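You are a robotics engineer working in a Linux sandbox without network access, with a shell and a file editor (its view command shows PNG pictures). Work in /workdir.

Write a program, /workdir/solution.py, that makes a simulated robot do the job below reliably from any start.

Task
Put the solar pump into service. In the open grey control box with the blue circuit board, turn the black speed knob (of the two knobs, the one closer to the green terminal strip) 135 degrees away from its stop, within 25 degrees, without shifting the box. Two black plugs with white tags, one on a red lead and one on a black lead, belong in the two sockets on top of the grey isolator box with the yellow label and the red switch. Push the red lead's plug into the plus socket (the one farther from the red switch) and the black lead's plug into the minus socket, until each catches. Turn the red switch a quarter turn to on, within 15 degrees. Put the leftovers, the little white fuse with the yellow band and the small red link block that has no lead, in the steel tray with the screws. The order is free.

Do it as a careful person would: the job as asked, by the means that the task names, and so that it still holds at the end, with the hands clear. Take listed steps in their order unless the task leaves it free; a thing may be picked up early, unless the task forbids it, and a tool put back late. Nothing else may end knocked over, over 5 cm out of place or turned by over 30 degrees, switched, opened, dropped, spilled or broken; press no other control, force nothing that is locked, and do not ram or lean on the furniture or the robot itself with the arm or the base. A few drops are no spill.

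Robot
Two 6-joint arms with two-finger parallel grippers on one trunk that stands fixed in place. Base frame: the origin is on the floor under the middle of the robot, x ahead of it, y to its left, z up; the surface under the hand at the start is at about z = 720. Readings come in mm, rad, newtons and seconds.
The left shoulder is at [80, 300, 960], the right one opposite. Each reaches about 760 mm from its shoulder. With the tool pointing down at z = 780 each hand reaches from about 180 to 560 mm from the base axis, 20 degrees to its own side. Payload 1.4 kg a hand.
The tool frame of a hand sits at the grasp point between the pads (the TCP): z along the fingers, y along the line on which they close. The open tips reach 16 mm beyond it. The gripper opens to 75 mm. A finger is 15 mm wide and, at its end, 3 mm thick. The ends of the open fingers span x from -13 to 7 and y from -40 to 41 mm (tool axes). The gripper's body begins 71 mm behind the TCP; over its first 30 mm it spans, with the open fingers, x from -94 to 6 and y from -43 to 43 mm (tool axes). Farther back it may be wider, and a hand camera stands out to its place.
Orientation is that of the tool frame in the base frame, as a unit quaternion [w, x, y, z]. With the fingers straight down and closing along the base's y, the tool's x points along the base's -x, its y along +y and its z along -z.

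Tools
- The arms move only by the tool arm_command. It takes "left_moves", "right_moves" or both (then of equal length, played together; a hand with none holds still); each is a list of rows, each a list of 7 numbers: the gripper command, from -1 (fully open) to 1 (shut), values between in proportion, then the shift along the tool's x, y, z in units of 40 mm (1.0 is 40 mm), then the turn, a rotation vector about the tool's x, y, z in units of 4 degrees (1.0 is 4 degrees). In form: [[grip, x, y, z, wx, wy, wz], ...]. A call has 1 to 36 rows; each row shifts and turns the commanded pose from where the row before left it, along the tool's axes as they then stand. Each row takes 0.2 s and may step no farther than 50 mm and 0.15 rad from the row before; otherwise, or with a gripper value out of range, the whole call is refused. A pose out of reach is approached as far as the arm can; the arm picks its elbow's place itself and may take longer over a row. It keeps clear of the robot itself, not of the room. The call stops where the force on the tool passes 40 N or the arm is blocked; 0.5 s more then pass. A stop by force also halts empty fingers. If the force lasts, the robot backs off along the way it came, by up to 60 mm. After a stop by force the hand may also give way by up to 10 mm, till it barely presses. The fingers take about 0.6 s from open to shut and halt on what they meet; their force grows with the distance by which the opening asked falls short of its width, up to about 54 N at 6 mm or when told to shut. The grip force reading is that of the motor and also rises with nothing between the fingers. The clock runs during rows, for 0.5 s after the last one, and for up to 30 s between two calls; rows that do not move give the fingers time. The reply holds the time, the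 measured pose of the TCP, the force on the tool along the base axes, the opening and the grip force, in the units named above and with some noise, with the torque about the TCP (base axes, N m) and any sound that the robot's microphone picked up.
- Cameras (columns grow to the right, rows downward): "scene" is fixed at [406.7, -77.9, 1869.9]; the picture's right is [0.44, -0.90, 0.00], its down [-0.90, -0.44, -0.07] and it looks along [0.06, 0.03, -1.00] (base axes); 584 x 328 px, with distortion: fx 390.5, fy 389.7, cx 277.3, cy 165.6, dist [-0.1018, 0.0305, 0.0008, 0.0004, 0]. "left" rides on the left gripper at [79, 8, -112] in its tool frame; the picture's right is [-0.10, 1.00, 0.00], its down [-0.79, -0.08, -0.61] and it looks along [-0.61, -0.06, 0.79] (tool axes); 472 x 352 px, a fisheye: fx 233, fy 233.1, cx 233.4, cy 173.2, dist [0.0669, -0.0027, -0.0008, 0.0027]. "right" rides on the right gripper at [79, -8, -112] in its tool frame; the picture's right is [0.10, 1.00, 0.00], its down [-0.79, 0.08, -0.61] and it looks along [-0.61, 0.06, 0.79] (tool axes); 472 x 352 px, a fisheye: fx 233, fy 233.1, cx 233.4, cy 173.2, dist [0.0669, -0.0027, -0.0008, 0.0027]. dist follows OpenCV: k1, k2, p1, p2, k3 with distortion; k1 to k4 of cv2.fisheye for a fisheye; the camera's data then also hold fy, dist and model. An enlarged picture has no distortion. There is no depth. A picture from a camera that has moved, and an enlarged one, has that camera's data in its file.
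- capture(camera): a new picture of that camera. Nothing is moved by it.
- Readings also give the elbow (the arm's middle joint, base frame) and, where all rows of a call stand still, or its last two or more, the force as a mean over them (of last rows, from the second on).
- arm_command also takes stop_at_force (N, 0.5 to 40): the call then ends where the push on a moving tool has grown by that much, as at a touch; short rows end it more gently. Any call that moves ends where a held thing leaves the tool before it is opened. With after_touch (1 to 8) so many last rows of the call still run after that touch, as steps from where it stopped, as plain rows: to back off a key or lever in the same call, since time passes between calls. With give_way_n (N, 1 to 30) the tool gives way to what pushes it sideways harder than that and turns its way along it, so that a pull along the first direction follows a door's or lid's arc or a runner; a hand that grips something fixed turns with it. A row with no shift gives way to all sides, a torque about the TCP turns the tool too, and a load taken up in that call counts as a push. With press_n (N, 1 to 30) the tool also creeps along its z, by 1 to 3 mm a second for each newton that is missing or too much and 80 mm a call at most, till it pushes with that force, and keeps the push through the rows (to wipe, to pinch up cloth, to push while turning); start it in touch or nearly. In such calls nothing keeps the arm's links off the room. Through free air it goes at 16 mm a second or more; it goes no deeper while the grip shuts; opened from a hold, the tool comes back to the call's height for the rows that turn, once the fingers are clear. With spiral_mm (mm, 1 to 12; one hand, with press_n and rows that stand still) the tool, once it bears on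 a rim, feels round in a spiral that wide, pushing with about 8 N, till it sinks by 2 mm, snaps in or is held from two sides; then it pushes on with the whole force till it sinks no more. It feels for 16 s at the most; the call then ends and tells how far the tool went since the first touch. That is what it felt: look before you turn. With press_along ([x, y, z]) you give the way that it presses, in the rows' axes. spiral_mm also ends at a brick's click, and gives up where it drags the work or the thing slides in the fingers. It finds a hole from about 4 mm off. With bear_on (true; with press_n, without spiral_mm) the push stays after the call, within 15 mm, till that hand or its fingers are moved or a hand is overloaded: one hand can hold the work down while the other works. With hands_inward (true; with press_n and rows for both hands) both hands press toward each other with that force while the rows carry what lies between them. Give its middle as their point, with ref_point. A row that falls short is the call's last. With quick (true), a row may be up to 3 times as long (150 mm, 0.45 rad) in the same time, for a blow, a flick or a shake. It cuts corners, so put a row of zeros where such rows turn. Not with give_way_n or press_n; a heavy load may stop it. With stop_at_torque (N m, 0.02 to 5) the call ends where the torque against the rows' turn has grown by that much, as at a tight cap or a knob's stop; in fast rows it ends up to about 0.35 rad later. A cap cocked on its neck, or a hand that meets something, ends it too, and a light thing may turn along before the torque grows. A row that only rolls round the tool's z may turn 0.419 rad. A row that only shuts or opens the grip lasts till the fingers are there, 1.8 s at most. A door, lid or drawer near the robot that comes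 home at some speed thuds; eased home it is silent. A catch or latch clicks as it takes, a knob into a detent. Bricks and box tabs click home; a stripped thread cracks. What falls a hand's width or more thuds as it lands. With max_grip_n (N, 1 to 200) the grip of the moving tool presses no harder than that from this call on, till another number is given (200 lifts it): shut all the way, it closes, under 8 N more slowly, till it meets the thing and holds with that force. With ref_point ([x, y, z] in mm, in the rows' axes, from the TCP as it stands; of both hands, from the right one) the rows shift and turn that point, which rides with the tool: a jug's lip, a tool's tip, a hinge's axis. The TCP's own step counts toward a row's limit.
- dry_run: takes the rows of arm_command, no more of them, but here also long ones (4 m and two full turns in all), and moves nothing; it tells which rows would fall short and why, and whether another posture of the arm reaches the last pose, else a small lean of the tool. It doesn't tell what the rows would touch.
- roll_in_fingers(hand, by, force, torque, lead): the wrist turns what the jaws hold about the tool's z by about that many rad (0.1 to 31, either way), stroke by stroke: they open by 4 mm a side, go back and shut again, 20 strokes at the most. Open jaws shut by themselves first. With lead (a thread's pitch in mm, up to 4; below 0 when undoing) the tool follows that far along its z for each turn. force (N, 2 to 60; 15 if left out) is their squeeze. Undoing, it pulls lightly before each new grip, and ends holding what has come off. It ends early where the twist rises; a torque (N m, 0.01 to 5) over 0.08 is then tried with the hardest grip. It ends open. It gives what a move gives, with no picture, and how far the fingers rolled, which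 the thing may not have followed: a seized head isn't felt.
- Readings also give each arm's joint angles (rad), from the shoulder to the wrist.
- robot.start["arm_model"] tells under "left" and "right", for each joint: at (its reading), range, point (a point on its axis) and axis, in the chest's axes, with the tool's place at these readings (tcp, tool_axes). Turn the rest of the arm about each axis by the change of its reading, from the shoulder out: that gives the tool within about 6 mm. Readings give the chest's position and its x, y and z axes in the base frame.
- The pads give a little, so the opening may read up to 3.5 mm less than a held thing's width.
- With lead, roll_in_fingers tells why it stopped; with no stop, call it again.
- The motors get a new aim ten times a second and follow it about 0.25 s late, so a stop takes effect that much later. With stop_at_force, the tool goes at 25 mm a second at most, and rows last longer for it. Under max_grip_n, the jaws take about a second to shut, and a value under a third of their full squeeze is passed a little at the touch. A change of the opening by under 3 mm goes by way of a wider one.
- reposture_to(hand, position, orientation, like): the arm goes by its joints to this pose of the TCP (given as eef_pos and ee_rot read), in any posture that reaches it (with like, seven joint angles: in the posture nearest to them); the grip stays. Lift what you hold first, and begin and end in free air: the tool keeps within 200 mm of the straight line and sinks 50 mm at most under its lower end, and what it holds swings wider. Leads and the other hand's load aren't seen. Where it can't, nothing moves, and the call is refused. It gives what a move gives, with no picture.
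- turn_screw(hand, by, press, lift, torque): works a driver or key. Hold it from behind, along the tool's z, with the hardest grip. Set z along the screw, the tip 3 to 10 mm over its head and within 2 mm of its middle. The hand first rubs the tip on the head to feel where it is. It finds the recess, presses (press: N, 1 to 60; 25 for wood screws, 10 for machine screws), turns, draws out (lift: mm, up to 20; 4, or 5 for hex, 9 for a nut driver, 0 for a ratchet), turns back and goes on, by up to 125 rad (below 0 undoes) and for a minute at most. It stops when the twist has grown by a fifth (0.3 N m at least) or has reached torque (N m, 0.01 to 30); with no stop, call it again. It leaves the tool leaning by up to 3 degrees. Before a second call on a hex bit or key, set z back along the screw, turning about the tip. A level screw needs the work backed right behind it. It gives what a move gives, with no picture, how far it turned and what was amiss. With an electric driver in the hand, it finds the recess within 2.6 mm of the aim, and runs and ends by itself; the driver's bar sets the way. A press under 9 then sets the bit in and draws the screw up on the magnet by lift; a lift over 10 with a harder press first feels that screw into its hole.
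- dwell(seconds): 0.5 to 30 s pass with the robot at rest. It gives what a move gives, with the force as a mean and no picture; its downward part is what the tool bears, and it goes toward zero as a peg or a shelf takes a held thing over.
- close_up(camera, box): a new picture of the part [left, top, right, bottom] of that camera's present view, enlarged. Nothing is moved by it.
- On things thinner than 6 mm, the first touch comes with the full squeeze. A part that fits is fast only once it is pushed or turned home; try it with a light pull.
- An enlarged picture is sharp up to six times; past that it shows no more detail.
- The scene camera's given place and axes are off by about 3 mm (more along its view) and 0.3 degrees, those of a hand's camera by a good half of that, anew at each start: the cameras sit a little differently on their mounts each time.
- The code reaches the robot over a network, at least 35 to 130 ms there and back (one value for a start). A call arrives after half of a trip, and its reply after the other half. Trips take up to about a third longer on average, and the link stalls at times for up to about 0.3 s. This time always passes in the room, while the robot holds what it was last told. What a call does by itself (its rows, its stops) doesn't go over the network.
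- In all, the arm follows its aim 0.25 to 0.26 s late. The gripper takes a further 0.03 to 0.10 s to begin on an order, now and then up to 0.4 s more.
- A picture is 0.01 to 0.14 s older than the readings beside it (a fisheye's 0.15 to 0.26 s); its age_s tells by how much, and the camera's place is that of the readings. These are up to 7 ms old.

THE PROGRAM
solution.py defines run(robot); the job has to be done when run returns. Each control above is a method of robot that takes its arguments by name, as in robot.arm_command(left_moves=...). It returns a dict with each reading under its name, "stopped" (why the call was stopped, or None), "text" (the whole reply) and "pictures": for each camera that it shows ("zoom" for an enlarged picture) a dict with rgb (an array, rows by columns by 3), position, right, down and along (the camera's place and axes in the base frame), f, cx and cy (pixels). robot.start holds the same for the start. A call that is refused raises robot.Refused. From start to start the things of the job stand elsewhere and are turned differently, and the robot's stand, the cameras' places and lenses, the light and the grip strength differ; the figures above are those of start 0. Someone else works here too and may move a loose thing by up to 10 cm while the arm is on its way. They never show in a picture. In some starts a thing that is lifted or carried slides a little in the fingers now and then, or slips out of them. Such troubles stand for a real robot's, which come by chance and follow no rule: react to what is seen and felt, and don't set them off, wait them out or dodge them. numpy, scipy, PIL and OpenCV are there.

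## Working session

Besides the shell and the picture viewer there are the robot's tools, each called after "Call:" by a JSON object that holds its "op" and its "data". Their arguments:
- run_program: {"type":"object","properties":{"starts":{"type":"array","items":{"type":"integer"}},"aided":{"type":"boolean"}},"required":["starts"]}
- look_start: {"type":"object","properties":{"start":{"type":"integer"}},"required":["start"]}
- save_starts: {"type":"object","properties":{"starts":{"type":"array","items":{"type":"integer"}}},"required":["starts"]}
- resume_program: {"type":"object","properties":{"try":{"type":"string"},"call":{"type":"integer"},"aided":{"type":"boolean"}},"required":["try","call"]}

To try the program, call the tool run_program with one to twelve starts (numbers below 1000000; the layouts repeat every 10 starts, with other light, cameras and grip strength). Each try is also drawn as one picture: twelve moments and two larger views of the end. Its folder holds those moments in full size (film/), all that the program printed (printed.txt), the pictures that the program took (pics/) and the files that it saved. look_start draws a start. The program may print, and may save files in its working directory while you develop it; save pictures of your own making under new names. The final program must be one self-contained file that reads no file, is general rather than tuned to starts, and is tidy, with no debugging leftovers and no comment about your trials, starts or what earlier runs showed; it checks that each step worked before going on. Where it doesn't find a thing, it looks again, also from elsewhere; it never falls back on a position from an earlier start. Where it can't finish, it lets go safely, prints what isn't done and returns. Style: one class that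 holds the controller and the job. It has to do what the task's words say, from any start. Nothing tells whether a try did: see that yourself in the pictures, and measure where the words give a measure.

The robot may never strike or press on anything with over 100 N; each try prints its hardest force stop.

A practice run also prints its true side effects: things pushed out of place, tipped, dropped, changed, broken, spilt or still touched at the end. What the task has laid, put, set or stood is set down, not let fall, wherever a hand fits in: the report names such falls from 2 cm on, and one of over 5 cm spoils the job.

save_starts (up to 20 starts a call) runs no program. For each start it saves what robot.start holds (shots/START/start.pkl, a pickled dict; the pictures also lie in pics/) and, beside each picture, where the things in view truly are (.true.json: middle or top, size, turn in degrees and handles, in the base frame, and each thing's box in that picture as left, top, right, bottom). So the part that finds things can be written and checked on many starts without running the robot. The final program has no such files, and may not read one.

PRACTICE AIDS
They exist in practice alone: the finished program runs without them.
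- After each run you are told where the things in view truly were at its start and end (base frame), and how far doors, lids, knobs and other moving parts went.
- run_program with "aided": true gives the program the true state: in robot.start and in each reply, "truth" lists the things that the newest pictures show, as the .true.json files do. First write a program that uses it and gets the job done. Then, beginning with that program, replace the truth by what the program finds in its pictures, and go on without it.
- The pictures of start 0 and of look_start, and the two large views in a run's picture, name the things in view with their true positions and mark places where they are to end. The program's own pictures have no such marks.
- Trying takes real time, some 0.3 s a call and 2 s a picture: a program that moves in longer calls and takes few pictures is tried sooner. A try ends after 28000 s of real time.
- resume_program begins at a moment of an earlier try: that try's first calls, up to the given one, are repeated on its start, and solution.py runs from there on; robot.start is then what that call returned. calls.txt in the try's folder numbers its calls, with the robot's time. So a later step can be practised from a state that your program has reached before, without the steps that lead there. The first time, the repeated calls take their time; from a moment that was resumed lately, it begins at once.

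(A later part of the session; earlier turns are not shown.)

View /workdir/v/a.png

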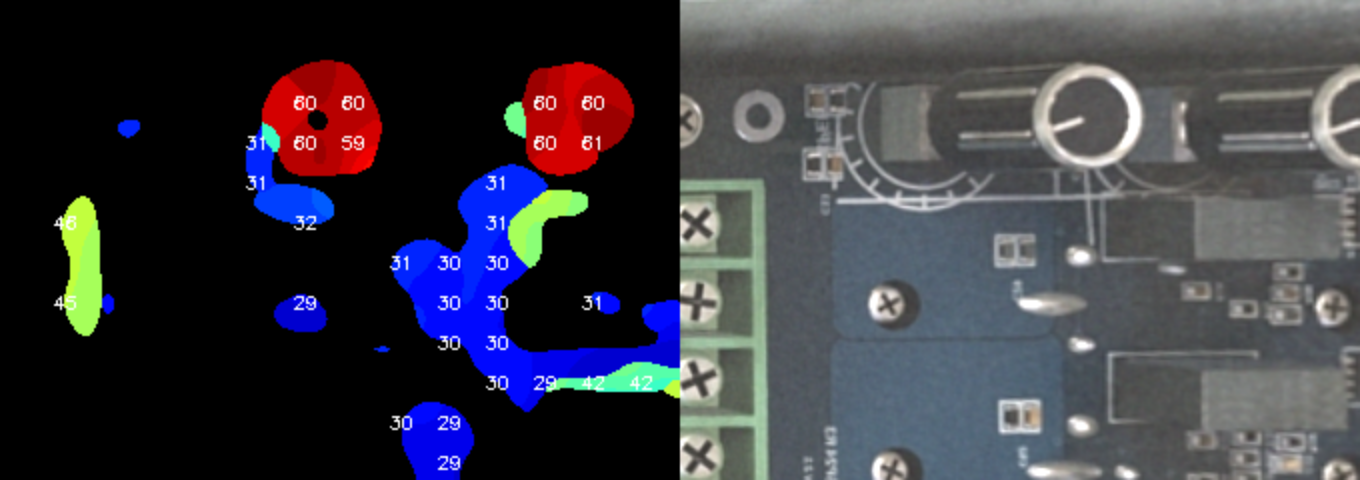

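```bash
cd /workdir; ls; wc -l src/*.py; cat build.sh; cat src/00_head.py src/05_things.py src/10_core.py
```

```text
__pycache__
an1.py
an10.py
an11.py
an12.py
an13.py
an14.py
an15.py
an16.py
an17.py
an18.py
an19.py
an2.py
an20.py
an21.py
an22.py
an23.py
an24.py
an25.py
an26.py
an27.py
an28.py
an29.py
an3.py
an30.py
an31.py
an32.py
an33.py
an34.py
an35.py
an36.py
an37.py
an38.py
an39.py
an4.py
an5.py
an6.py
an7.py
an8.py
an9.py
ba.py
ba2.py
ba3.py
build.sh
dev.py
devjob.py
ds.py
ds_close.pkl
ev.py
exp_insert.py
exp_knob.py
fing.dat
good_v1.py
gs.dat
gs.py
harness.py
job.py
kin.py
lg.sh
mkds.py
mont.py
mz.sh
pics
reg.py
runs
seen.py
sh1.py
sh2.py
shots
solution.py
src
start0
sub.py
t1.py
t2.py
t3.py
t4.py
t5.py
t6.py
t7.py
t8.py
t9.py
v
  186 src/00_head.py
   77 src/05_things.py
  265 src/10_core.py
  264 src/20_cam.py
  115 src/30_see.py
   89 src/35_find.py
  145 src/40_handle.py
  368 src/50_job.py
 1509 total
#!/bin/bash
cd /workdir; cat src/*.py > job.py; python3 -c "import job"
"""Puts the solar pump into service: leftovers in the tray, knob set, plugs in, isolator on.

Lengths are in mm and angles in degrees, except joint angles (rad). Poses are 4x4 matrices in the
base frame. The arms' readings are corrected by a model that is fitted to the cameras' pictures.
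"""
from contextlib import suppress
from types import SimpleNamespace as Record

import cv2
import numpy as np
from scipy import sparse
from scipy.interpolate import CubicSpline
from scipy.spatial.transform import Rotation

KNOB_TURN, SWITCH_TURN = 135.0, 90.0

HANDS = ("left", "right")
SIDE = {"left": 1, "right": -1}
JOINTS = [0, 1, 3, 4, 5, 6]
UP = np.array([0.0, 0.0, 1.0])
BENCH = 720.0
BENCH_AREA = (130, 860, -560, 620)
STAND_FRONT, STAND_TOP = 170.0, 868.0
FINGER_TIP = 16.0
FULL_OPENING = 75.0
LEAST_ELBOW = 0.45
LINK_MASSES = (0.0, 1.2, 1.0, 0.45, 0.4, 0.7)
JOINT_STIFFNESS = np.array([80.0, 80.0, 80.0, 10.0, 10.0, 10.0])
DEAD_BAND = np.radians([0.2, 0.62, 0.45, 0.42, 0.3, 0.28])
RUN_UP = np.radians([1.0, 1.6, 1.5, 2.0, 1.6, 1.6])

# Corners of the gripper's body, its camera and the wrist, in the tool frame.
HAND_OUTLINE = np.array([(x, side * y, z) for side in (-1, 1) for x, y, z in (
    (-94, 30, -71), (-94, 30, -130), (-60, 45, -71), (-60, 45, -130), (6, 43, -71), (6, 43, -110), (93, 22, -98),
    (93, 22, -127), (-44, 45, -170), (-100, 25, -170))], float)

# Expected spread of the unknowns: the scene camera's turn and shift; for each arm its joint offsets, joint sag,
# base turn and shift and camera turn and shift; for each picture the play in the joints.
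ROOM_SPREAD = np.r_[np.radians([0.3] * 3), 3, 3, 5]
ARM_SPREAD = np.r_[np.radians([1, 1.5, 1.5, 3, 3, 3] + [0.15] * 6 + [0.4] * 3), [7] * 3,
                   np.radians([0.17] * 3), [1.7] * 3]
PLAY_SPREAD = np.radians([0.15] * 6)

# Tints: weights on the logarithms of red, green and blue. ANY stands for a change of colour in any one way.
BRIGHT = np.array([1.0, 1.0, 1.0])
DARK = np.array([-2.5, -0.5, 0.0])
WHITE = np.array([-0.5, 1.0, 2.0])
YELLOW = np.array([1.5, 1.5, -3.0])
RED = np.array([3.0, -2.0, -1.0])
GREEN = np.array([-3.0, 6.0, -3.0])
BLUE = np.array([-4.0, 0.0, 4.0])
ANY = np.c_[np.zeros(3), BRIGHT, BLUE, GREEN / 2]


def other(hand):
    return HANDS[1 - HANDS.index(hand)]


def unit(vector):
    return vector / np.linalg.norm(vector, axis=-1, keepdims=True)


def rotation(vector):
    return cv2.Rodrigues(np.array(vector, float))[0]


def rotation_vector(matrix):
    return Rotation.from_matrix(matrix).as_rotvec()


def about(axis, degrees):
    return rotation(np.radians(degrees) * np.eye(3)["xyz".index(axis)])


def heading(degrees):
    return np.array([np.cos(np.radians(degrees)), np.sin(np.radians(degrees)), 0.0])


def bearing(vector):
    return np.degrees(np.arctan2(vector[1], vector[0]))


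def wrap(degrees, period=360.0):
    return (degrees + period / 2) % period - period / 2


def pose(position=(0, 0, 0), axes=np.eye(3)):
    result = np.eye(4)
    result[:3, :3], result[:3, 3] = axes, position
    return result


def shifted(frame, shift):
    return pose(frame[:3, 3] + shift, frame[:3, :3])


def carry(frame, points):
    return np.asarray(points) @ frame[:3, :3].T + frame[:3, 3]


def pointing(azimuth, tilt, roll=0.0):
    """Tool axes: fingers down, swung out by tilt toward azimuth, then rolled."""
    return about("z", azimuth) @ about("y", -tilt) @ np.diag([-1.0, 1.0, -1.0]) @ about("z", roll)


def blend(first, second, share):
    swing = rotation_vector(second[:3, :3] @ first[:3, :3].T)
    return pose(first[:3, 3] + share * (second[:3, 3] - first[:3, 3]), rotation(share * swing) @ first[:3, :3])


def gap(first, second):
    """Distance and angle between two poses."""
    return (np.linalg.norm(first[:3, 3] - second[:3, 3]),
            np.degrees(np.linalg.norm(rotation_vector(first[:3, :3] @ second[:3, :3].T))))


def level(place):
    """The pose that belongs to a place: x, y, z and turn."""
    return pose(place[:3], about("z", place[3]))


def meeting_point(lines):
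    """The point nearest to some lines, each given by two points."""
    across = [np.eye(3) - np.outer(unit(end - start), unit(end - start)) for start, end in lines]
    return np.linalg.solve(sum(across), sum(matrix @ line[0] for matrix, line in zip(across, lines)))


def blur(image, sigma):
    return cv2.GaussianBlur(image, (0, 0), sigma)


def local_mean(image, valid, sigma):
    weight = valid.astype(np.float32)
    return blur(image * weight, sigma) / (blur(weight, sigma) + 1e-6)


def edge(start, end, height, count=6):
    """Points on a straight edge whose inner side is to its left, each with its outward normal."""
    start, end = np.array([*start, height], float), np.array([*end, height], float)
    points = start + (np.arange(count)[:, None] + 0.5) / count * (end - start)
    return np.hstack([points, np.tile(np.cross(unit(end - start), UP), (count, 1))])


def flanks(first, last, half_width, height, count=6):
    """Both long edges of a bar that lies along x."""
    return np.vstack([edge((first, -half_width), (last, -half_width), height, count),
                      edge((last, half_width), (first, half_width), height, count)])


def butt(x, half_width, height, facing, count=4):
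    """The end of a bar that lies along x."""
    return edge((x, -facing * half_width), (x, facing * half_width), height, count)


def circle(middle, radius, height, first=0, last=360, count=16):
    normals = np.array([heading(first + (i + 0.5) / count * (last - first)) for i in range(count)])
    return np.hstack([np.array([*middle, height]) + radius * normals, normals])


def wide(edges, factor):
    """Edges whose sides are compared farther apart."""
    return edges * [1, 1, 1, factor, factor, factor]


def ring(tint, middle, inner, outer, height):
    return (tint, circle(middle, outer, height)), (-tint, circle(middle, inner, height))


def pattern(name, seed, *groups, hint=None, span=0.6, depth=0.0, trust=1.0, other_looks=(), lead=None, **facts):
    """How a thing looks: groups of edges, each with the tint that is stronger on its inner side. Every group has
    to show; a hint is a group that may be missing. It may look as if it were higher or lower by depth."""
    needed, groups = len(groups), groups + (hint,) if hint else groups
    members = np.repeat(np.eye(len(groups)), [len(edges) for _, edges in groups], 0)
    edges = np.vstack([edges for _, edges in groups])
    middle = (edges[:, :3].min(0) + edges[:, :3].max(0)) / 2
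    tints = np.vstack([[tint if tint is ANY else np.outer(tint, [1, 0, 0, 0])] * len(edges) for tint, edges in groups])
    return Record(name=name, seed=seed, span=span, depth=depth, trust=trust, other_looks=other_looks, edges=edges,
                  members=members, needed=needed, tints=np.float32(tints), middle=middle, lead=lead,
                  loose="squeeze" in facts, radius=np.linalg.norm(edges[:, :3] - middle, axis=1).max(), **facts)


def blob(tint, size, at, reach, hollow=False):
    """Where the search for a thing begins: within reach of a blob or ring, which lies at a point of its frame."""
    return Record(tint=tint, size=size, at=np.array(at, float), reach=reach, hollow=hollow)


# The things, each in its own frame: x along it and z up from the bench. Those that are handled have a width, the
# point at which they are held, the squeeze in N and how far they reach from that point along x.
GLARING_FUSE = pattern(
    "fuse whose band is yellow only on its shaded flank", blob(YELLOW, 3, (0, 3.5, 8), 3),
    (YELLOW, wide(edge((-6, 0.7), (6, 0.7), 9), 3.5)),
    (YELLOW, edge((7.5, 2.5), (7.5, 4.6), 8, 3)), (YELLOW, edge((-7.5, 4.6), (-7.5, 2.5), 8, 3)),
    (WHITE, np.vstack([edge((10, 2), (10, 4.6), 8, 3), edge((-10, 4.6), (-10, 2), 8, 3)])),
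    (YELLOW + BRIGHT, edge((7, 5.2), (-7, 5.2), 5)),
    hint=(ANY, wide(np.vstack([flanks(-18, -11, 5.2, 5, 3), flanks(11, 18, 5.2, 5, 3)]), 1.3)), span=0.9)
FUSE = pattern(
    "fuse", blob(YELLOW, 4, (0, 0, 7), 3),
    (YELLOW, edge((-6.5, -5), (6.5, -5), 5)), (YELLOW, edge((6.5, 5), (-6.5, 5), 5)),
    (YELLOW, butt(7.5, 3.5, 9, 1)), (YELLOW, butt(-7.5, 3.5, 9, -1)),
    other_looks=[GLARING_FUSE], good=0.63, span=1.0, width=10.0, thinnest=6.0, hold=(0, 0, 5), squeeze=15,
    ends=(-19, 19))
LINK = pattern(
    "link block", blob(RED, 8, (-1, 0, 10), 9),
    (RED, edge((-15, -7.5), (14, -7.5), 9, 8)), (RED, edge((14, 7.5), (-15, 7.5), 9, 8)), (RED, butt(-16, 7, 9, -1, 6)),
    (RED, wide(np.vstack([edge((14, -7), (14, -3.5), 11, 2), edge((14, 3.5), (14, 7), 11, 2)]), 3)),
    (-RED, np.vstack([flanks(0, 12, 2.5, 9, 4), butt(-3, 2, 9, -1, 2)])),
    good=0.58, span=1.0, width=16.0, thinnest=3.0, hold=(0, 0, 6), squeeze=20, ends=(-26, 16))
PLUG_BODY = np.vstack([flanks(-56, -11, 8.1, 8, 10), flanks(-8, -1, 5, 8, 2), butt(0, 4, 8, 1)])
ROLLED_PLUG = pattern(
    "plug whose tag points any way", blob(-BRIGHT, 7, (-35, 0, 8), 18),
    (-BRIGHT, PLUG_BODY), (-BRIGHT, wide(PLUG_BODY[:20], 4)), (-BRIGHT, wide(PLUG_BODY[20:], 3)),
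    (WHITE, wide(flanks(-77, -68, 3.5, 8, 3), 1.5)), (WHITE, wide(butt(-66, 2.5, 10, 1, 3), 2)),
    (WHITE, wide(butt(-86, 2, 10, -1, 3), 4)), trust=0.85)
RED_PLUG, BLACK_PLUG = (pattern(
    f"{lead} lead's plug", blob(WHITE, 5, (-80, -3, 8), 8),
    (WHITE, edge((-67, 3.5), (-85, 3.5), 8)), (WHITE, edge((-76, -3.5), (-67, -3.5), 8, 3)),
    (WHITE, butt(-66, 2.5, 10, 1, 3)), (WHITE, butt(-85.5, 2.5, 10, -1, 3)),
    (WHITE, np.vstack([edge((-92, -5), (-92, -17), 8, 4), edge((-91, -17.5), (-79, -17.5), 8, 4),
                       edge((-78, -17), (-78, -6), 8, 4)])),
    (-WHITE, np.vstack([edge((-83.8, -15), (-83.8, -6), 8, 2), edge((-86.2, -6), (-86.2, -15), 8, 2)])),
    hint=(-BRIGHT, PLUG_BODY), other_looks=[ROLLED_PLUG], good=0.55,
    width=16.2, thinnest=12.0, hold=(-32, 0, 8), squeeze=60, lead=lead) for lead in ("red", "black"))
TRAY_SIDES = (edge((-44, -45), (44, -45), 15, 10), edge((44, 45), (-44, 45), 15, 10), butt(55, 34, 15, 1, 8),
              butt(-55, 34, 15, -1, 8))
TRAY = pattern(
    "tray", blob(BLUE + 0.3 * WHITE, 24, (0, 0, 5), 24),
    *((ANY, side) for side in TRAY_SIDES), (1.5 * BRIGHT, flanks(-40, 40, 38.5, 3, 8)),
    (1.5 * BRIGHT, np.vstack([butt(48, 30, 3, 1, 6), butt(-48, 30, 3, -1, 6)])),
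    hint=(4 * BLUE, np.vstack(TRAY_SIDES)), good=0.5, span=2.0)
SOCKET_PLACES = {"red": (-25, 125.3, 71), "black": (-25, 79.3, 71)}
ISOLATOR = pattern(
    "isolator", blob(RED, 13, (0, 0, 72), 10),
    (YELLOW, circle((0, 0), 26.3, 64)), (RED, circle((0, 0), 18, 68)),
    *((-BRIGHT, circle(place[:2], 12.5, 65)) for place in SOCKET_PLACES.values()),
    good=0.43, span=2.0, depth=14, footprint=((-62, -48), (97, 160)))
SOCKET = pattern(
    "socket", blob(YELLOW + BRIGHT, 2.25, (0, 0, 0), 1, hollow=True), *ring(YELLOW + BRIGHT, (0, 0), 1.5, 2.8, 0),
    good=0.5)
SWITCH_MARK = pattern(
    "switch's mark", None, (WHITE, edge((10, -1.1), (21, -1.1), 91)), (WHITE, edge((21, 1.1), (10, 1.1), 91)),
    (WHITE, butt(8.5, 0.5, 91, -1)), good=0.5, span=1.0)
KNOBS = pattern(
    "knobs", blob(BRIGHT, 5.5, (0, 0, 59.5), 0.5, hollow=True),
    *ring(BRIGHT, (0, 0), 4.7, 6.2, 59.5), *ring(BRIGHT, (32.6, 0), 4.7, 6.2, 59.5),
    (GREEN, wide(edge((-28.3, 12), (-28.3, 45), 45, 12), 3)),
    good=0.55, depth=14, footprint=((-100, -18), (200, 175)))
KNOB_FACE = pattern("knob's face", None, (-BRIGHT, circle((0, 0), 4.7, 59.5, count=32)), span=0.4)
HELD_PLUG = pattern(
    "held plug", None,
    (DARK, flanks(-7.5, -1, 5.1, 0, 5)), (DARK, butt(0, 3, 4, 1)), (DARK, wide(flanks(-23, -11, 8.5, 0), 2)),
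    good=0.45)
STANDING_PLUG = pattern(
    "standing plug", None,
    (DARK, wide(flanks(-56, -16, 8.4, 0, 10), 2)), (DARK, wide(flanks(-65, -63, 5.5, 0, 2), 3)),
    (WHITE, wide(butt(-66, 2, 3, 1), 2)),
    good=0.5)

# A plug's axis in its frame, and how it stands tip down in a socket's frame, whose x points away from the arm.
PLUG_AXIS = pose(8 * UP)
UPRIGHT = about("z", 180) @ about("y", 90)
WATCH_AZIMUTHS = (-52, -40, -60)


class PumpJob:
    """The controller and the job."""

    def __init__(self, robot):
        self.robot = robot
        self.troubles = (RuntimeError, LookupError, robot.Refused)
        self.reading = robot.start
        self.lenses = robot.start["pictures"]
        self.arms = {hand: self.read_arm_model(hand) for hand in HANDS}
        self.room = np.zeros(len(ROOM_SPREAD))
        self.levelling = np.eye(4)
        self.views = []
        self.pairs = np.zeros((0, 8))
        self.random = np.random.default_rng(0)
        self.places = {}
        self.matings = {lead: Record(socket=None, hold=None, caught=False) for lead in SOCKET_PLACES}
        self.knob_stop = None
        self.snaps = 0

    # ---------------------------------------------------------------- arm model

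    def read_arm_model(self, hand):
        start, lens = self.robot.start, self.lenses[hand]
        model = start["arm_model"][hand]
        chest = pose(start["chest position"], np.transpose(start["chest axes"]))
        tool = pose(model["tcp"], Rotation.from_matrix(np.transpose(model["tool_axes"])).as_matrix())
        return Record(zero=np.array(model["at"])[JOINTS], limits=np.array(model["range"])[JOINTS],
                      points=carry(chest, np.array(model["point"])[JOINTS]),
                      axes=unit(np.array(model["axis"])[JOINTS] @ chest[:3, :3].T), tool=chest @ tool,
                      mount=np.linalg.inv(chest @ tool) @ self.lens_pose(lens), errors=np.zeros(len(ARM_SPREAD)),
                      aim=self.read_pose(hand), grip=-1.0, sag=np.zeros(6), load=None, hold=None, origin=None,
                      parked=False, adrift=False)

    def joints(self, hand):
        return np.array(self.reading[hand + "_joint angles"])[JOINTS]

    def read_pose(self, hand):
        w, x, y, z = self.reading[hand + "_ee_rot"]
        return pose(self.reading[hand + "_eef_pos"], Rotation.from_quat([x, y, z, w]).as_matrix())

    def chain(self, hand, joints, base=np.eye(4)):
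        """The tool's pose, and a point on and the direction of each joint's axis."""
        arm = self.arms[hand]
        turn, shift = base[:3, :3], base[:3, 3]
        points, axes = np.empty((6, 3)), np.empty((6, 3))
        for i in range(6):
            points[i], axes[i] = turn @ arm.points[i] + shift, turn @ arm.axes[i]
            turn = turn @ rotation(arm.axes[i] * (joints[i] - arm.zero[i]))
            shift = points[i] - turn @ arm.points[i]
        return pose(shift, turn) @ arm.tool, points, axes

    def weight_torques(self, hand, joints):
        tool, points, axes = self.chain(hand, joints)
        middles = np.array([points[0], (points[1] + points[2]) / 2, (points[2] + points[3]) / 2, points[4],
                            points[5], carry(tool, [10, 0, -110])])
        masses = np.array(LINK_MASSES)
        levers = np.cumsum((middles * masses[:, None])[::-1], 0)[::-1] - points * np.cumsum(masses[::-1])[::-1, None]
        return 9.81e-3 * (levers[:, 0] * axes[:, 1] - levers[:, 1] * axes[:, 0])

    def true_chain(self, hand, joints, play=0.0):
        """As chain, with the arm's errors as they have been fitted."""
        arm = self.arms[hand]
        tilt = rotation(arm.errors[12:15])
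        base = self.levelling @ pose(arm.points[0] - tilt @ arm.points[0] + arm.errors[15:18], tilt)
        bend = arm.errors[:6] + arm.errors[6:12] * self.weight_torques(hand, joints)
        return self.chain(hand, joints + bend + play, base)

    def tool(self, hand):
        """Where the tool truly is."""
        joints = self.joints(hand)
        return self.true_chain(hand, joints)[0] @ np.linalg.inv(self.chain(hand, joints)[0]) @ self.read_pose(hand)

    def solve(self, hand, goal, seed=None, margin=0.03, model=None):
        """Joint angles that bring the tool to goal, and by how much they miss it."""
        arm, model = self.arms[hand], model or self.true_chain
        low, high = arm.limits[:, 0] + margin, arm.limits[:, 1] - margin
        low[2] = max(low[2], LEAST_ELBOW + 2 * margin)
        if seed is None:
            out = goal[:3, 3] - 150 * goal[:3, 2] - arm.points[0]
            seed = np.array([np.radians(bearing(out)) * arm.axes[0, 2], 0.6, 1.5, 0.6, 1.57, 0.0])
        joints = np.array(seed)
        for _ in range(40):
            tool, points, axes = model(hand, joints)
            miss = np.r_[goal[:3, 3] - tool[:3, 3], 200 * rotation_vector(goal[:3, :3] @ tool[:3, :3].T)]
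            slopes = np.vstack([np.cross(axes, tool[:3, 3] - points).T, 200 * axes.T])
            step = np.linalg.solve(slopes.T @ slopes + 30 * np.eye(6), slopes.T @ miss)
            stuck = (joints <= low) & (step < 0) | (joints >= high) & (step > 0)
            if stuck.any():
                slopes[:, stuck] = 0
                step = np.linalg.solve(slopes.T @ slopes + 30 * np.eye(6), slopes.T @ miss)
            if np.abs(step).max() < 5e-5:
                break
            joints = np.clip(joints + step * min(1.0, 0.5 / np.abs(step).max()), low, high)
        return joints, np.linalg.norm(miss)

    def reaches(self, hand, *goals, margin=0.08):
        return all(map(self.clear, goals)) and all(self.solve(hand, goal, margin=margin)[1] < 1 for goal in goals)

    def clear(self, tool):
        """Whether the hand keeps off the bench and the robot's stand."""
        x, _, z = carry(tool, HAND_OUTLINE).T
        return z.min() > BENCH + 27 and ((x > STAND_FRONT + 5) | (z > STAND_TOP + 10)).all()

    def outward(self, hand, point):
        """The azimuth of a point as seen from the arm's shoulder."""
        return bearing(point[:3] - self.arms[hand].points[0])

    # ---------------------------------------------------------------- motion

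    def call(self, control, **arguments):
        reply = getattr(self.robot, control)(**arguments)
        if "left_eef_pos" in reply:
            self.reading = reply
        self.snaps += "snap" in reply["text"]
        return reply

    def anchor(self, hand):
        """Sets the robot's command to the present pose, since after a stop it is not known exactly."""
        arm, reading = self.arms[hand], self.reading
        arm.aim = self.read_pose(hand)
        try:
            arm.adrift = bool(self.call("reposture_to", hand=hand, position=reading[hand + "_eef_pos"],
                                        orientation=reading[hand + "_ee_rot"],
                                        like=reading[hand + "_joint angles"])["stopped"])
        except self.robot.Refused:
            arm.adrift = True

    def send(self, hand, aims, rest=1, **options):
        """Plays a list of commanded poses. Returns why the robot stopped, or None."""
        arm, rows = self.arms[hand], []
        if arm.adrift:
            self.anchor(hand)
        for aim in aims:
            distance, angle = gap(arm.aim, aim)
            count = int(max(distance / 45, angle / 8)) + 1
            for between in [blend(arm.aim, aim, (i + 1) / count) for i in range(count)]:
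                step = np.linalg.inv(arm.aim) @ between
                rows.append([arm.grip, *step[:3, 3] / 40, *np.degrees(rotation_vector(step[:3, :3])) / 4])
                arm.aim, arm.parked = between, False
        rows = np.array(rows + [[arm.grip] + [0] * 6] * rest, float).tolist()
        for first in range(0, len(rows), 36):
            reply = self.call("arm_command", **{hand + "_moves": rows[first:first + 36]}, **options)
            stopped = reply["stopped"] or ("out of reach" if "out of reach" in reply["text"] else None)
            if stopped:
                self.call("dwell", seconds=1.0)
                arm.aim, arm.adrift = self.read_pose(hand), True
                break
        self.check_load(hand)
        return stopped

    def aim_for(self, hand, joints):
        """The pose to command so that the soft joints come to the given angles."""
        arm = self.arms[hand]
        return self.chain(hand, np.clip(joints + arm.sag, *arm.limits.T))[0]

    def aim_with(self, hand, goal, point, force):
        """The pose to command so that the tool, at goal, pushes with a force (N) at a point."""
        joints = self.solve(hand, goal, self.joints(hand))[0]
        _, points, axes = self.true_chain(hand, joints)
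        return self.aim_for(hand, joints + np.cross(axes, point - points) @ force * 1e-3 / JOINT_STIFFNESS)

    def follow(self, hand, path):
        """Takes the joints along a path, each aimed ahead by the dead band of its friction."""
        arm, before, aims = self.arms[hand], self.joints(hand), []
        aimed = self.solve(hand, arm.aim, before, margin=0.0, model=self.chain)[0]
        lead = np.clip(aimed - before - arm.sag, -DEAD_BAND, DEAD_BAND)
        for joints in path:
            lead = np.clip(lead + 4 * (joints - before), -DEAD_BAND, DEAD_BAND)
            aims.append(self.aim_for(hand, joints + lead))
            before = joints
        return self.send(hand, aims)

    def line(self, hand, *goals, step=15.0):
        """Moves the tool along straight lines, by step mm a row."""
        here, joints, path = self.tool(hand), self.joints(hand), []
        for goal in goals:
            distance, angle = gap(here, goal)
            count = int(max(distance, 4 * angle) / step) + 1
            for i in range(count):
                joints = self.solve(hand, blend(here, goal, (i + 1) / count), joints)[0]
                path.append(joints)
            here = goal
        return self.follow(hand, path)

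    def route(self, hand, start, goal):
        """Joint angles along a straight line on which the wrist turns the way its joints allow, eased at both ends."""
        first, last = self.solve(hand, start, self.joints(hand))[0], self.solve(hand, goal)[0]
        count = int(max(gap(start, goal)[0], 270 * np.abs(last - first).max()) / 26) + 1
        path = []
        for share in np.polyval([-2, 3, 0, 0], np.arange(1, count + 1) / count):
            seed = first + share * (last - first)
            between = pose(blend(start, goal, share)[:3, 3], self.true_chain(hand, seed)[0][:3, :3])
            path.append(self.solve(hand, between, seed)[0])
        return path

    def check_arrival(self, hand, goal, stopped):
        if "force" in (stopped or "") or gap(self.tool(hand), goal)[0] > 35:
            self.arms[hand].sag = np.zeros(6)
            raise RuntimeError(f"the {hand} arm was held up")

    def travel(self, hand, goal, height=150.0):
        """Goes to goal by a way that keeps the tool at least height over the bench and the hand off the stand."""
        here = self.tool(hand)
        for lowest in BENCH + height + np.arange(0, 120, 20):
            start, end = (shifted(tool, max(0.0, lowest - tool[2, 3]) * UP) for tool in (here, goal))
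            path = self.route(hand, start, end)
            if all(self.clear(self.true_chain(hand, joints)[0]) for joints in path):
                break
        if gap(here, start)[0] > 5:
            self.line(hand, start, step=20)
        self.check_arrival(hand, end, self.follow(hand, path))
        if gap(end, goal)[0] > 1:
            self.line(hand, goal, step=20)

    def settle(self, hand, goal, senses=1, tolerance=1.2):
        """Brings the tool to goal with a run-up of each joint in a given sense, so that friction acts the same
        way each time, and learns from what is left over how far the joints sag."""
        arm, target = self.arms[hand], self.solve(hand, goal, self.joints(hand))[0]
        for _ in range(4):
            stopped = self.send(hand, [self.aim_for(hand, target + senses * (share * (RUN_UP + DEAD_BAND) - RUN_UP))
                                       for share in (0, 0, 0.25, 0.5, 0.75, 1)])
            self.check_arrival(hand, goal, stopped)
            if stopped:
                continue
            joints, here = self.joints(hand), self.tool(hand)
            wanted = self.solve(hand, goal @ np.linalg.inv(here) @ self.true_chain(hand, joints)[0], joints)[0]
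            arm.sag = np.clip(arm.sag + 0.7 * (wanted - joints), -0.03, 0.03)
            if gap(here, goal)[0] < tolerance:
                break

    def approach(self, hand, goal, offset):
        """Settles at an offset from goal, then goes straight in without turning any joint back."""
        start = shifted(goal, offset)
        self.line(hand, start)
        first, last = (self.solve(hand, tool, self.joints(hand))[0] for tool in (start, goal))
        senses = np.where(last < first, -1, 1)
        self.settle(hand, start, senses)
        count = int(np.linalg.norm(offset) / 6) + 1
        self.send(hand, [self.aim_for(hand, first + (last - first) * (i + 1) / count + senses * DEAD_BAND)
                         for i in range(count)])

    def open_to(self, hand, width):
        grip = float(max(-1.0, 1 - 2 * width / FULL_OPENING))
        self.arms[hand].load = None
        if grip != self.arms[hand].grip:
            self.arms[hand].grip = grip
            self.send(hand, [])

    def close(self, hand, force):
        """Shuts the fingers with a force in N and returns the opening that is left."""
        self.arms[hand].grip = 1.0
        self.send(hand, [], rest=6, max_grip_n=force)
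        return self.opening(hand)

    def opening(self, hand):
        return self.reading[hand + "_grip_width"]

    def park(self, *hands):
        for hand in hands:
            arm, azimuth = self.arms[hand], 60 * SIDE[hand]
            if not arm.parked:
                spot = np.r_[arm.points[0, :2], BENCH + 280] + 230 * heading(azimuth)
                self.travel(hand, pose(spot, pointing(azimuth, 0)), 200)
                arm.parked = True
```

```bash
cd /workdir; cat src/20_cam.py
```

```text
    # ---------------------------------------------------------------- cameras

    @staticmethod
    def lens_pose(picture):
        axes = np.transpose([picture["right"], picture["down"], picture["along"]])
        return pose(picture["position"], Rotation.from_matrix(axes).as_matrix())

    def make_view(self, camera, picture):
        view = Record(camera=camera, picture=picture, read=self.lens_pose(picture), play=np.zeros(6))
        if camera in HANDS:
            view.joints, view.opening = self.joints(camera), self.opening(camera)
        return view

    def mount_error(self, hand):
        errors = self.arms[hand].errors
        return pose(errors[21:24], rotation(errors[18:21]))

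    def eye(self, view):
        """The true pose of the camera that took a view."""
        if view.camera not in HANDS:
            return self.levelling @ pose(view.read[:3, 3] + self.room[3:], rotation(self.room[:3]) @ view.read[:3, :3])
        return (self.true_chain(view.camera, view.joints, view.play)[0]
                @ np.linalg.inv(self.chain(view.camera, view.joints)[0]) @ view.read @ self.mount_error(view.camera))

    def eye_in_tool(self, hand):
        return self.arms[hand].mount @ self.mount_error(hand)

    @staticmethod
    def pixels(picture, local):
        """Where points, given in the camera's axes, show in its picture."""
        x, y, z = local[..., 0], local[..., 1], local[..., 2]
        if picture.get("model") == "fisheye":
            radius = np.hypot(x, y) + 1e-9
            angle = np.arctan2(radius, z)
            scale = angle * np.polyval(np.r_[picture["dist"][::-1], 1], angle ** 2) / radius
            x, y = x * scale, y * scale
        else:
            x, y = x / np.maximum(z, 1e-3), y / np.maximum(z, 1e-3)
            if "dist" in picture:
                k1, k2, p1, p2, k3 = picture["dist"]
                square = np.minimum(x * x + y * y, 4.0)
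                scale = np.polyval([k3, k2, k1, 1], square)
                x, y = (x * scale + 2 * p1 * x * y + p2 * (square + 2 * x * x),
                        y * scale + 2 * p2 * x * y + p1 * (square + 2 * y * y))
        return np.stack([picture["f"] * x + picture["cx"], picture.get("fy", picture["f"]) * y + picture["cy"]], -1)

    def hold_still(self, camera):
        """Waits until a hand's camera is at rest, since a picture is older than its readings."""
        for _ in range(6 if camera in HANDS else 0):
            before = self.read_pose(camera)
            self.call("dwell", seconds=0.5)
            if gap(before, self.read_pose(camera))[0] < 0.5:
                break

    def capture(self, camera):
        self.hold_still(camera)
        return self.make_view(camera, self.call("capture", camera=camera)["pictures"][camera])

    def zoom(self, camera, point, radius):
        """An enlarged view of what lies within radius of a point, or None if the camera cannot see it."""
        self.hold_still(camera)
        lens = self.lenses[camera]
        eye = self.tool(camera) @ self.eye_in_tool(camera) if camera in HANDS else self.eye(self.make_view(camera, lens))
        local = carry(np.linalg.inv(eye), point)
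        middle, half = self.pixels(lens, local), max(12.0, radius * lens["f"] / np.linalg.norm(local))
        size = lens["rgb"].shape[1::-1]
        low, high = np.clip(middle - half, 0, size).astype(int), np.clip(middle + half, 0, size).astype(int)
        if local[2] <= 0 or (high - low).min() < 0.7 * half:
            return None
        reply = self.call("close_up", camera=camera, box=[*low.tolist(), *high.tolist()])
        return self.make_view(camera, reply["pictures"]["zoom"])

    def sample(self, view, points, eye=None):
        """The colours that a view shows at an array of points, and where it shows them past the fingers."""
        local = carry(np.linalg.inv(self.eye(view) if eye is None else eye), points)
        spots = self.pixels(view.picture, local).astype(np.float32)
        rgb = view.picture["rgb"]
        valid = (spots > 1).all(-1) & (spots < np.array(rgb.shape[1::-1]) - 2).all(-1) & (local[..., 2] > 0)
        if eye is None:
            x, _, z = view.read[:3, 3]
            share = np.clip((z - STAND_TOP) / np.maximum(z - points[..., 2], 1), 0, 1)
            valid &= (x + share * (points[..., 0] - x) > STAND_FRONT) | (share == 0)
        if view.camera in HANDS and eye is None:
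            mount = self.eye_in_tool(view.camera)
            rays = local @ mount[:3, :3].T
            hits = mount[:3, 3] + rays * ((7 - mount[0, 3]) / np.minimum(rays[..., 0], -1e-6))[..., None]
            depth, across = FINGER_TIP + 6 - hits[..., 2], np.abs(hits[..., 1])
            between = (across < view.opening / 2 - 7.5) & (depth < 60)
            valid &= (depth < 0) | (across > view.opening / 2 + 8.5 + 0.6 * depth) | between
            valid &= local[..., 2] > 0.5 * np.linalg.norm(local, axis=-1)
        return cv2.remap(rgb, spots, None, cv2.INTER_LINEAR, borderMode=cv2.BORDER_REPLICATE), valid

    def top_view(self, view, height, scale, middle=None, radius=None):
        """A view redrawn on the level plane at height: columns along x, rows along y, scale mm a pixel."""
        if middle is None:
            x0, x1, y0, y1 = BENCH_AREA
            coarse = np.stack([*np.meshgrid(np.arange(x0, x1, 10.0), np.arange(y0, y1, 10.0))], -1)
            coarse = np.dstack([coarse, np.full(coarse.shape[:2], height)])
            seen = self.sample(view, coarse)[1] & self.near(view, coarse)
            if seen.sum() < 20:
                return None
            (x0, y0), (x1, y1) = coarse[seen].min(0)[:2] - 10, coarse[seen].max(0)[:2] + 10
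        else:
            (x0, y0), (x1, y1) = middle[:2] - radius, middle[:2] + radius
        x, y = np.meshgrid(np.arange(x0, x1, scale), np.arange(y0, y1, scale))
        points = np.dstack([x, y, np.full(x.shape, height)])
        rgb, valid = self.sample(view, points)
        return Record(rgb=rgb, valid=valid & self.near(view, points), origin=points[0, 0], scale=scale,
                      eye=self.eye(view)[:3, 3], log=np.log(rgb.astype(np.float32) + 12))

    def near(self, view, points):
        return (np.linalg.norm(points - view.read[:3, 3], axis=-1) < 480) | (view.camera not in HANDS)

    @staticmethod
    def spot(top, column, row):
        return top.origin + top.scale * np.stack([column, row, 0 * np.asarray(row)], -1)

    # ---------------------------------------------------------------- self-calibration

    def remember(self, view):
        """Keeps a view and pairs its landmarks with those of the views kept before."""
        top = view and self.top_view(view, BENCH + 15, 1.0)
        if not top:
            return
        grey = top.log.mean(2)
        grey = np.clip(128 + 110 * (grey - local_mean(grey, top.valid, 15)) * top.valid, 0, 255).astype(np.uint8)
        sift = cv2.SIFT_create(contrastThreshold=0.015, edgeThreshold=6, enable_precise_upscale=True)
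        found = sift.detect(grey, cv2.erode(top.valid.astype(np.uint8), np.ones((11, 11), np.uint8)))
        found = sorted({key.pt: key for key in found if 2.2 < key.size < 16}.values(), key=lambda key: -key.response)
        found = [cv2.KeyPoint(*key.pt, key.size, 0, key.response, key.octave) for key in found[:900]]
        rays, places, looks = np.zeros((0, 3)), np.zeros((0, 3)), np.zeros((0, 128))
        if found:
            found, looks = sift.compute(grey, found)
            places = self.spot(top, *np.array([key.pt for key in found]).T)
            rays = unit(places - top.eye) @ self.eye(view)[:3, :3]
            looks = np.sqrt(looks / (looks.sum(1, keepdims=True) + 1e-6))
        view.marks = Record(places=places, rays=rays, looks=looks)
        for index, other in enumerate(self.views):
            if np.linalg.norm(other.read[:3, 3] - view.read[:3, 3]) > 25:
                theirs, ours = self.pair_up(other.marks, view.marks)
                ends = np.tile([index, len(self.views)], (len(ours), 1))
                self.pairs = np.vstack([self.pairs, np.hstack([ends, other.marks.rays[theirs], rays[ours]])])
        self.views.append(view)

    @staticmethod
    def pair_up(first, second):
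        if min(len(first.rays), len(second.rays)) < 5:
            return [], []
        likeness = first.looks @ second.looks.T
        likeness[np.linalg.norm(first.places[:, None] - second.places, axis=2) > 100] = 0
        rows, best = np.arange(len(likeness)), likeness.argmax(1)
        score, mutual = likeness[rows, best], likeness.argmax(0)[best] == rows
        likeness[rows, best] = 0
        good = np.flatnonzero(mutual & (score > 0.9) & (1 - score < 0.55 * (1 - likeness.max(1))))
        if len(good) < 4:
            return [], []
        good = good[np.argsort(first.places[good, 1])]
        cells = np.unique(np.round(first.places[good, :2] / 14), axis=0, return_index=True)[1]
        good = good[np.sort(cells)][::len(cells) // 40 + 1]
        return good, best[good]

    @staticmethod
    def misfits(first, second):
        """By how many pixels the rays of each pair, given as origins and directions, pass each other."""
        (origin_a, ray_a), (origin_b, ray_b) = first, second
        normal = np.cross(ray_a, ray_b)
        sine = np.linalg.norm(normal, axis=1) + 1e-9
        base = origin_b - origin_a
        reaches = [np.clip(np.sum(np.cross(base, ray) * normal, 1) / sine ** 2, 150, 300) for ray in (ray_a, ray_b)]
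        return np.sum(base * normal, 1) / sine / (np.hypot(*reaches) / 233)

    def view_slopes(self, index, eye, count):
        """How a view's turn and shift change with each of the unknowns."""
        view, slopes = self.views[index], np.zeros((6, count))
        if view.camera not in HANDS:
            slopes[:, :6] = np.eye(6)
            return slopes
        _, points, axes = self.true_chain(view.camera, view.joints, view.play)
        joints = np.vstack([axes.T, np.cross(axes, eye[:3, 3] - points).T])
        base = np.eye(6)
        base[3:, :3] = np.cross(np.eye(3), eye[:3, 3] - points[0]).T
        first = len(ROOM_SPREAD) + len(ARM_SPREAD) * HANDS.index(view.camera)
        slopes[:, first:first + len(ARM_SPREAD)] = np.hstack(
            [joints, joints * self.weight_torques(view.camera, view.joints), base, np.kron(np.eye(2), eye[:3, :3])])
        first = count - 6 * (len(self.views) - index)
        slopes[:, first:first + 6] = joints
        return slopes

    def adjust(self):
        """Fits the errors of arms and cameras so that paired rays meet, heeding ever fewer of the stray pairs."""
        unknowns = [self.room, *(self.arms[hand].errors for hand in HANDS), *(view.play for view in self.views)]
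        spread = np.r_[ROOM_SPREAD, ARM_SPREAD, ARM_SPREAD, np.tile(PLAY_SPREAD, len(self.views))]
        ends, count = self.pairs[:, :2].astype(int).T, len(self.pairs)
        rows, columns = np.repeat(np.arange(count), 12), (6 * ends.T[:, :, None] + np.arange(6)).ravel()
        for width in (20, 12, 8, 5, 3, 2.2, 1.5, 1.2, 1.0, 0.8, 0.6, 0.5, 0.4, 0.4):
            eyes = np.array([self.eye(view) for view in self.views])
            rays = [(eyes[end, :3, 3], np.einsum("nij,nj->ni", eyes[end, :3, :3], self.pairs[:, 2 + 3 * k:5 + 3 * k]))
                    for k, end in enumerate(ends)]
            misfit, changes = self.misfits(*rays), []
            for k, (origin, ray) in enumerate(rays):
                nudged = [(origin, ray + 1e-6 * np.cross(axis, ray)) for axis in np.eye(3)]
                nudged += [(origin + 1e-6 * axis, ray) for axis in np.eye(3)]
                changes += [(self.misfits(*((one, rays[1]), (rays[0], one))[k]) - misfit) / 1e-6 for one in nudged]
            slopes = sparse.csr_matrix((np.transpose(changes).ravel(), (rows, columns)), (count, 6 * len(eyes)))
            slopes = slopes @ np.vstack([self.view_slopes(i, eye, len(spread)) for i, eye in enumerate(eyes)])
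            weighted = slopes.T * width ** 2 / (width ** 2 + misfit ** 2) ** 2
            steps = np.linalg.solve(np.diag(spread ** -2) + weighted @ slopes,
                                    np.concatenate(unknowns) / spread ** 2 + weighted @ misfit)
            for part, step in zip(unknowns, np.split(steps, np.cumsum([len(part) for part in unknowns]))):
                part -= step

    def agreement(self, points):
        """How well the hands' views agree on the grain at a grid of points."""
        grains, counts = [], 0
        for view in self.views:
            if view.camera in HANDS and np.linalg.norm(view.read[:3, 3] - points.mean((0, 1))) < 430:
                rgb, valid = self.sample(view, points)
                grey = np.log(rgb + np.float32(12)).mean(2)
                grain = blur(grey, 0.8) - blur(grey, 4)
                grains.append(valid * grain / np.sqrt(blur(grain ** 2, 4) + 1e-5))
                counts += valid
        products = np.sum(grains, 0) ** 2 - np.sum(np.square(grains), 0)
        return np.mean(products / np.maximum(counts * (counts - 1), 1))

    def level_bench(self):
        """Finds the plane on which the views agree best and moves the model so that this is the level bench."""
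        middle, heights = np.array([380.0, 0.0, BENCH]), np.arange(-24, 25, 2.0)
        cells = np.array([(x, y, 0) for x in range(-160, 161, 80) for y in range(-270, 271, 90)])
        patch = np.dstack([*np.mgrid[-40:40, -45:45], np.zeros((80, 90))])
        planes = np.mgrid[-0.02:0.02:41j, -0.02:0.02:41j, -16:16:65j].reshape(3, -1)
        support = sum(CubicSpline(heights, [self.agreement(middle + cell + patch + height * UP) for height in heights])(
            np.clip((cell + UP) @ planes, -24, 24)) for cell in cells)
        slope_x, slope_y, rise = planes[:, np.argmax(support)]
        self.levelling = pose(middle, rotation([-slope_y, slope_x, 0])) @ pose(-middle - rise * UP) @ self.levelling

    def scene_views(self):
        """Enlarged views of the whole bench from the scene camera."""
        views = (self.zoom("scene", np.array([x, y, BENCH]), 125)
                 for x in (260, 470, 680) for y in (-350, -115, 115, 350))
        return [view for view in views if view]

    def sweep(self, hand):
        """Views of the arm's half of the bench, from postures that differ in every joint."""
        views = []
        self.open_to(hand, FULL_OPENING)
        for x, y, height, swing, tilt, roll in (
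                (270, 330, 190, 0, 0, 0), (400, 320, 200, 25, 15, -50), (520, 300, 230, 0, 20, 0),
                (560, 230, 230, -15, 42, 20), (500, 200, 200, 30, 30, 55), (480, 80, 220, -25, 30, -40),
                (420, 60, 170, 10, 10, 70), (330, 20, 190, 0, -10, -10), (260, 130, 170, -30, 10, -80),
                (380, 200, 160, 0, 35, 0)):
            spot = np.array([x, y * SIDE[hand], BENCH + height])
            axes = pointing(self.outward(hand, spot) + swing * SIDE[hand], tilt, roll * SIDE[hand])
            self.travel(hand, pose(spot, axes))
            views.append(self.capture(hand))
        self.park(hand)
        return views

    def calibrate(self):
        self.park(*HANDS)
        for view in self.scene_views() + self.sweep("left") + self.sweep("right"):
            self.remember(view)
        self.adjust()
        self.level_bench()
```

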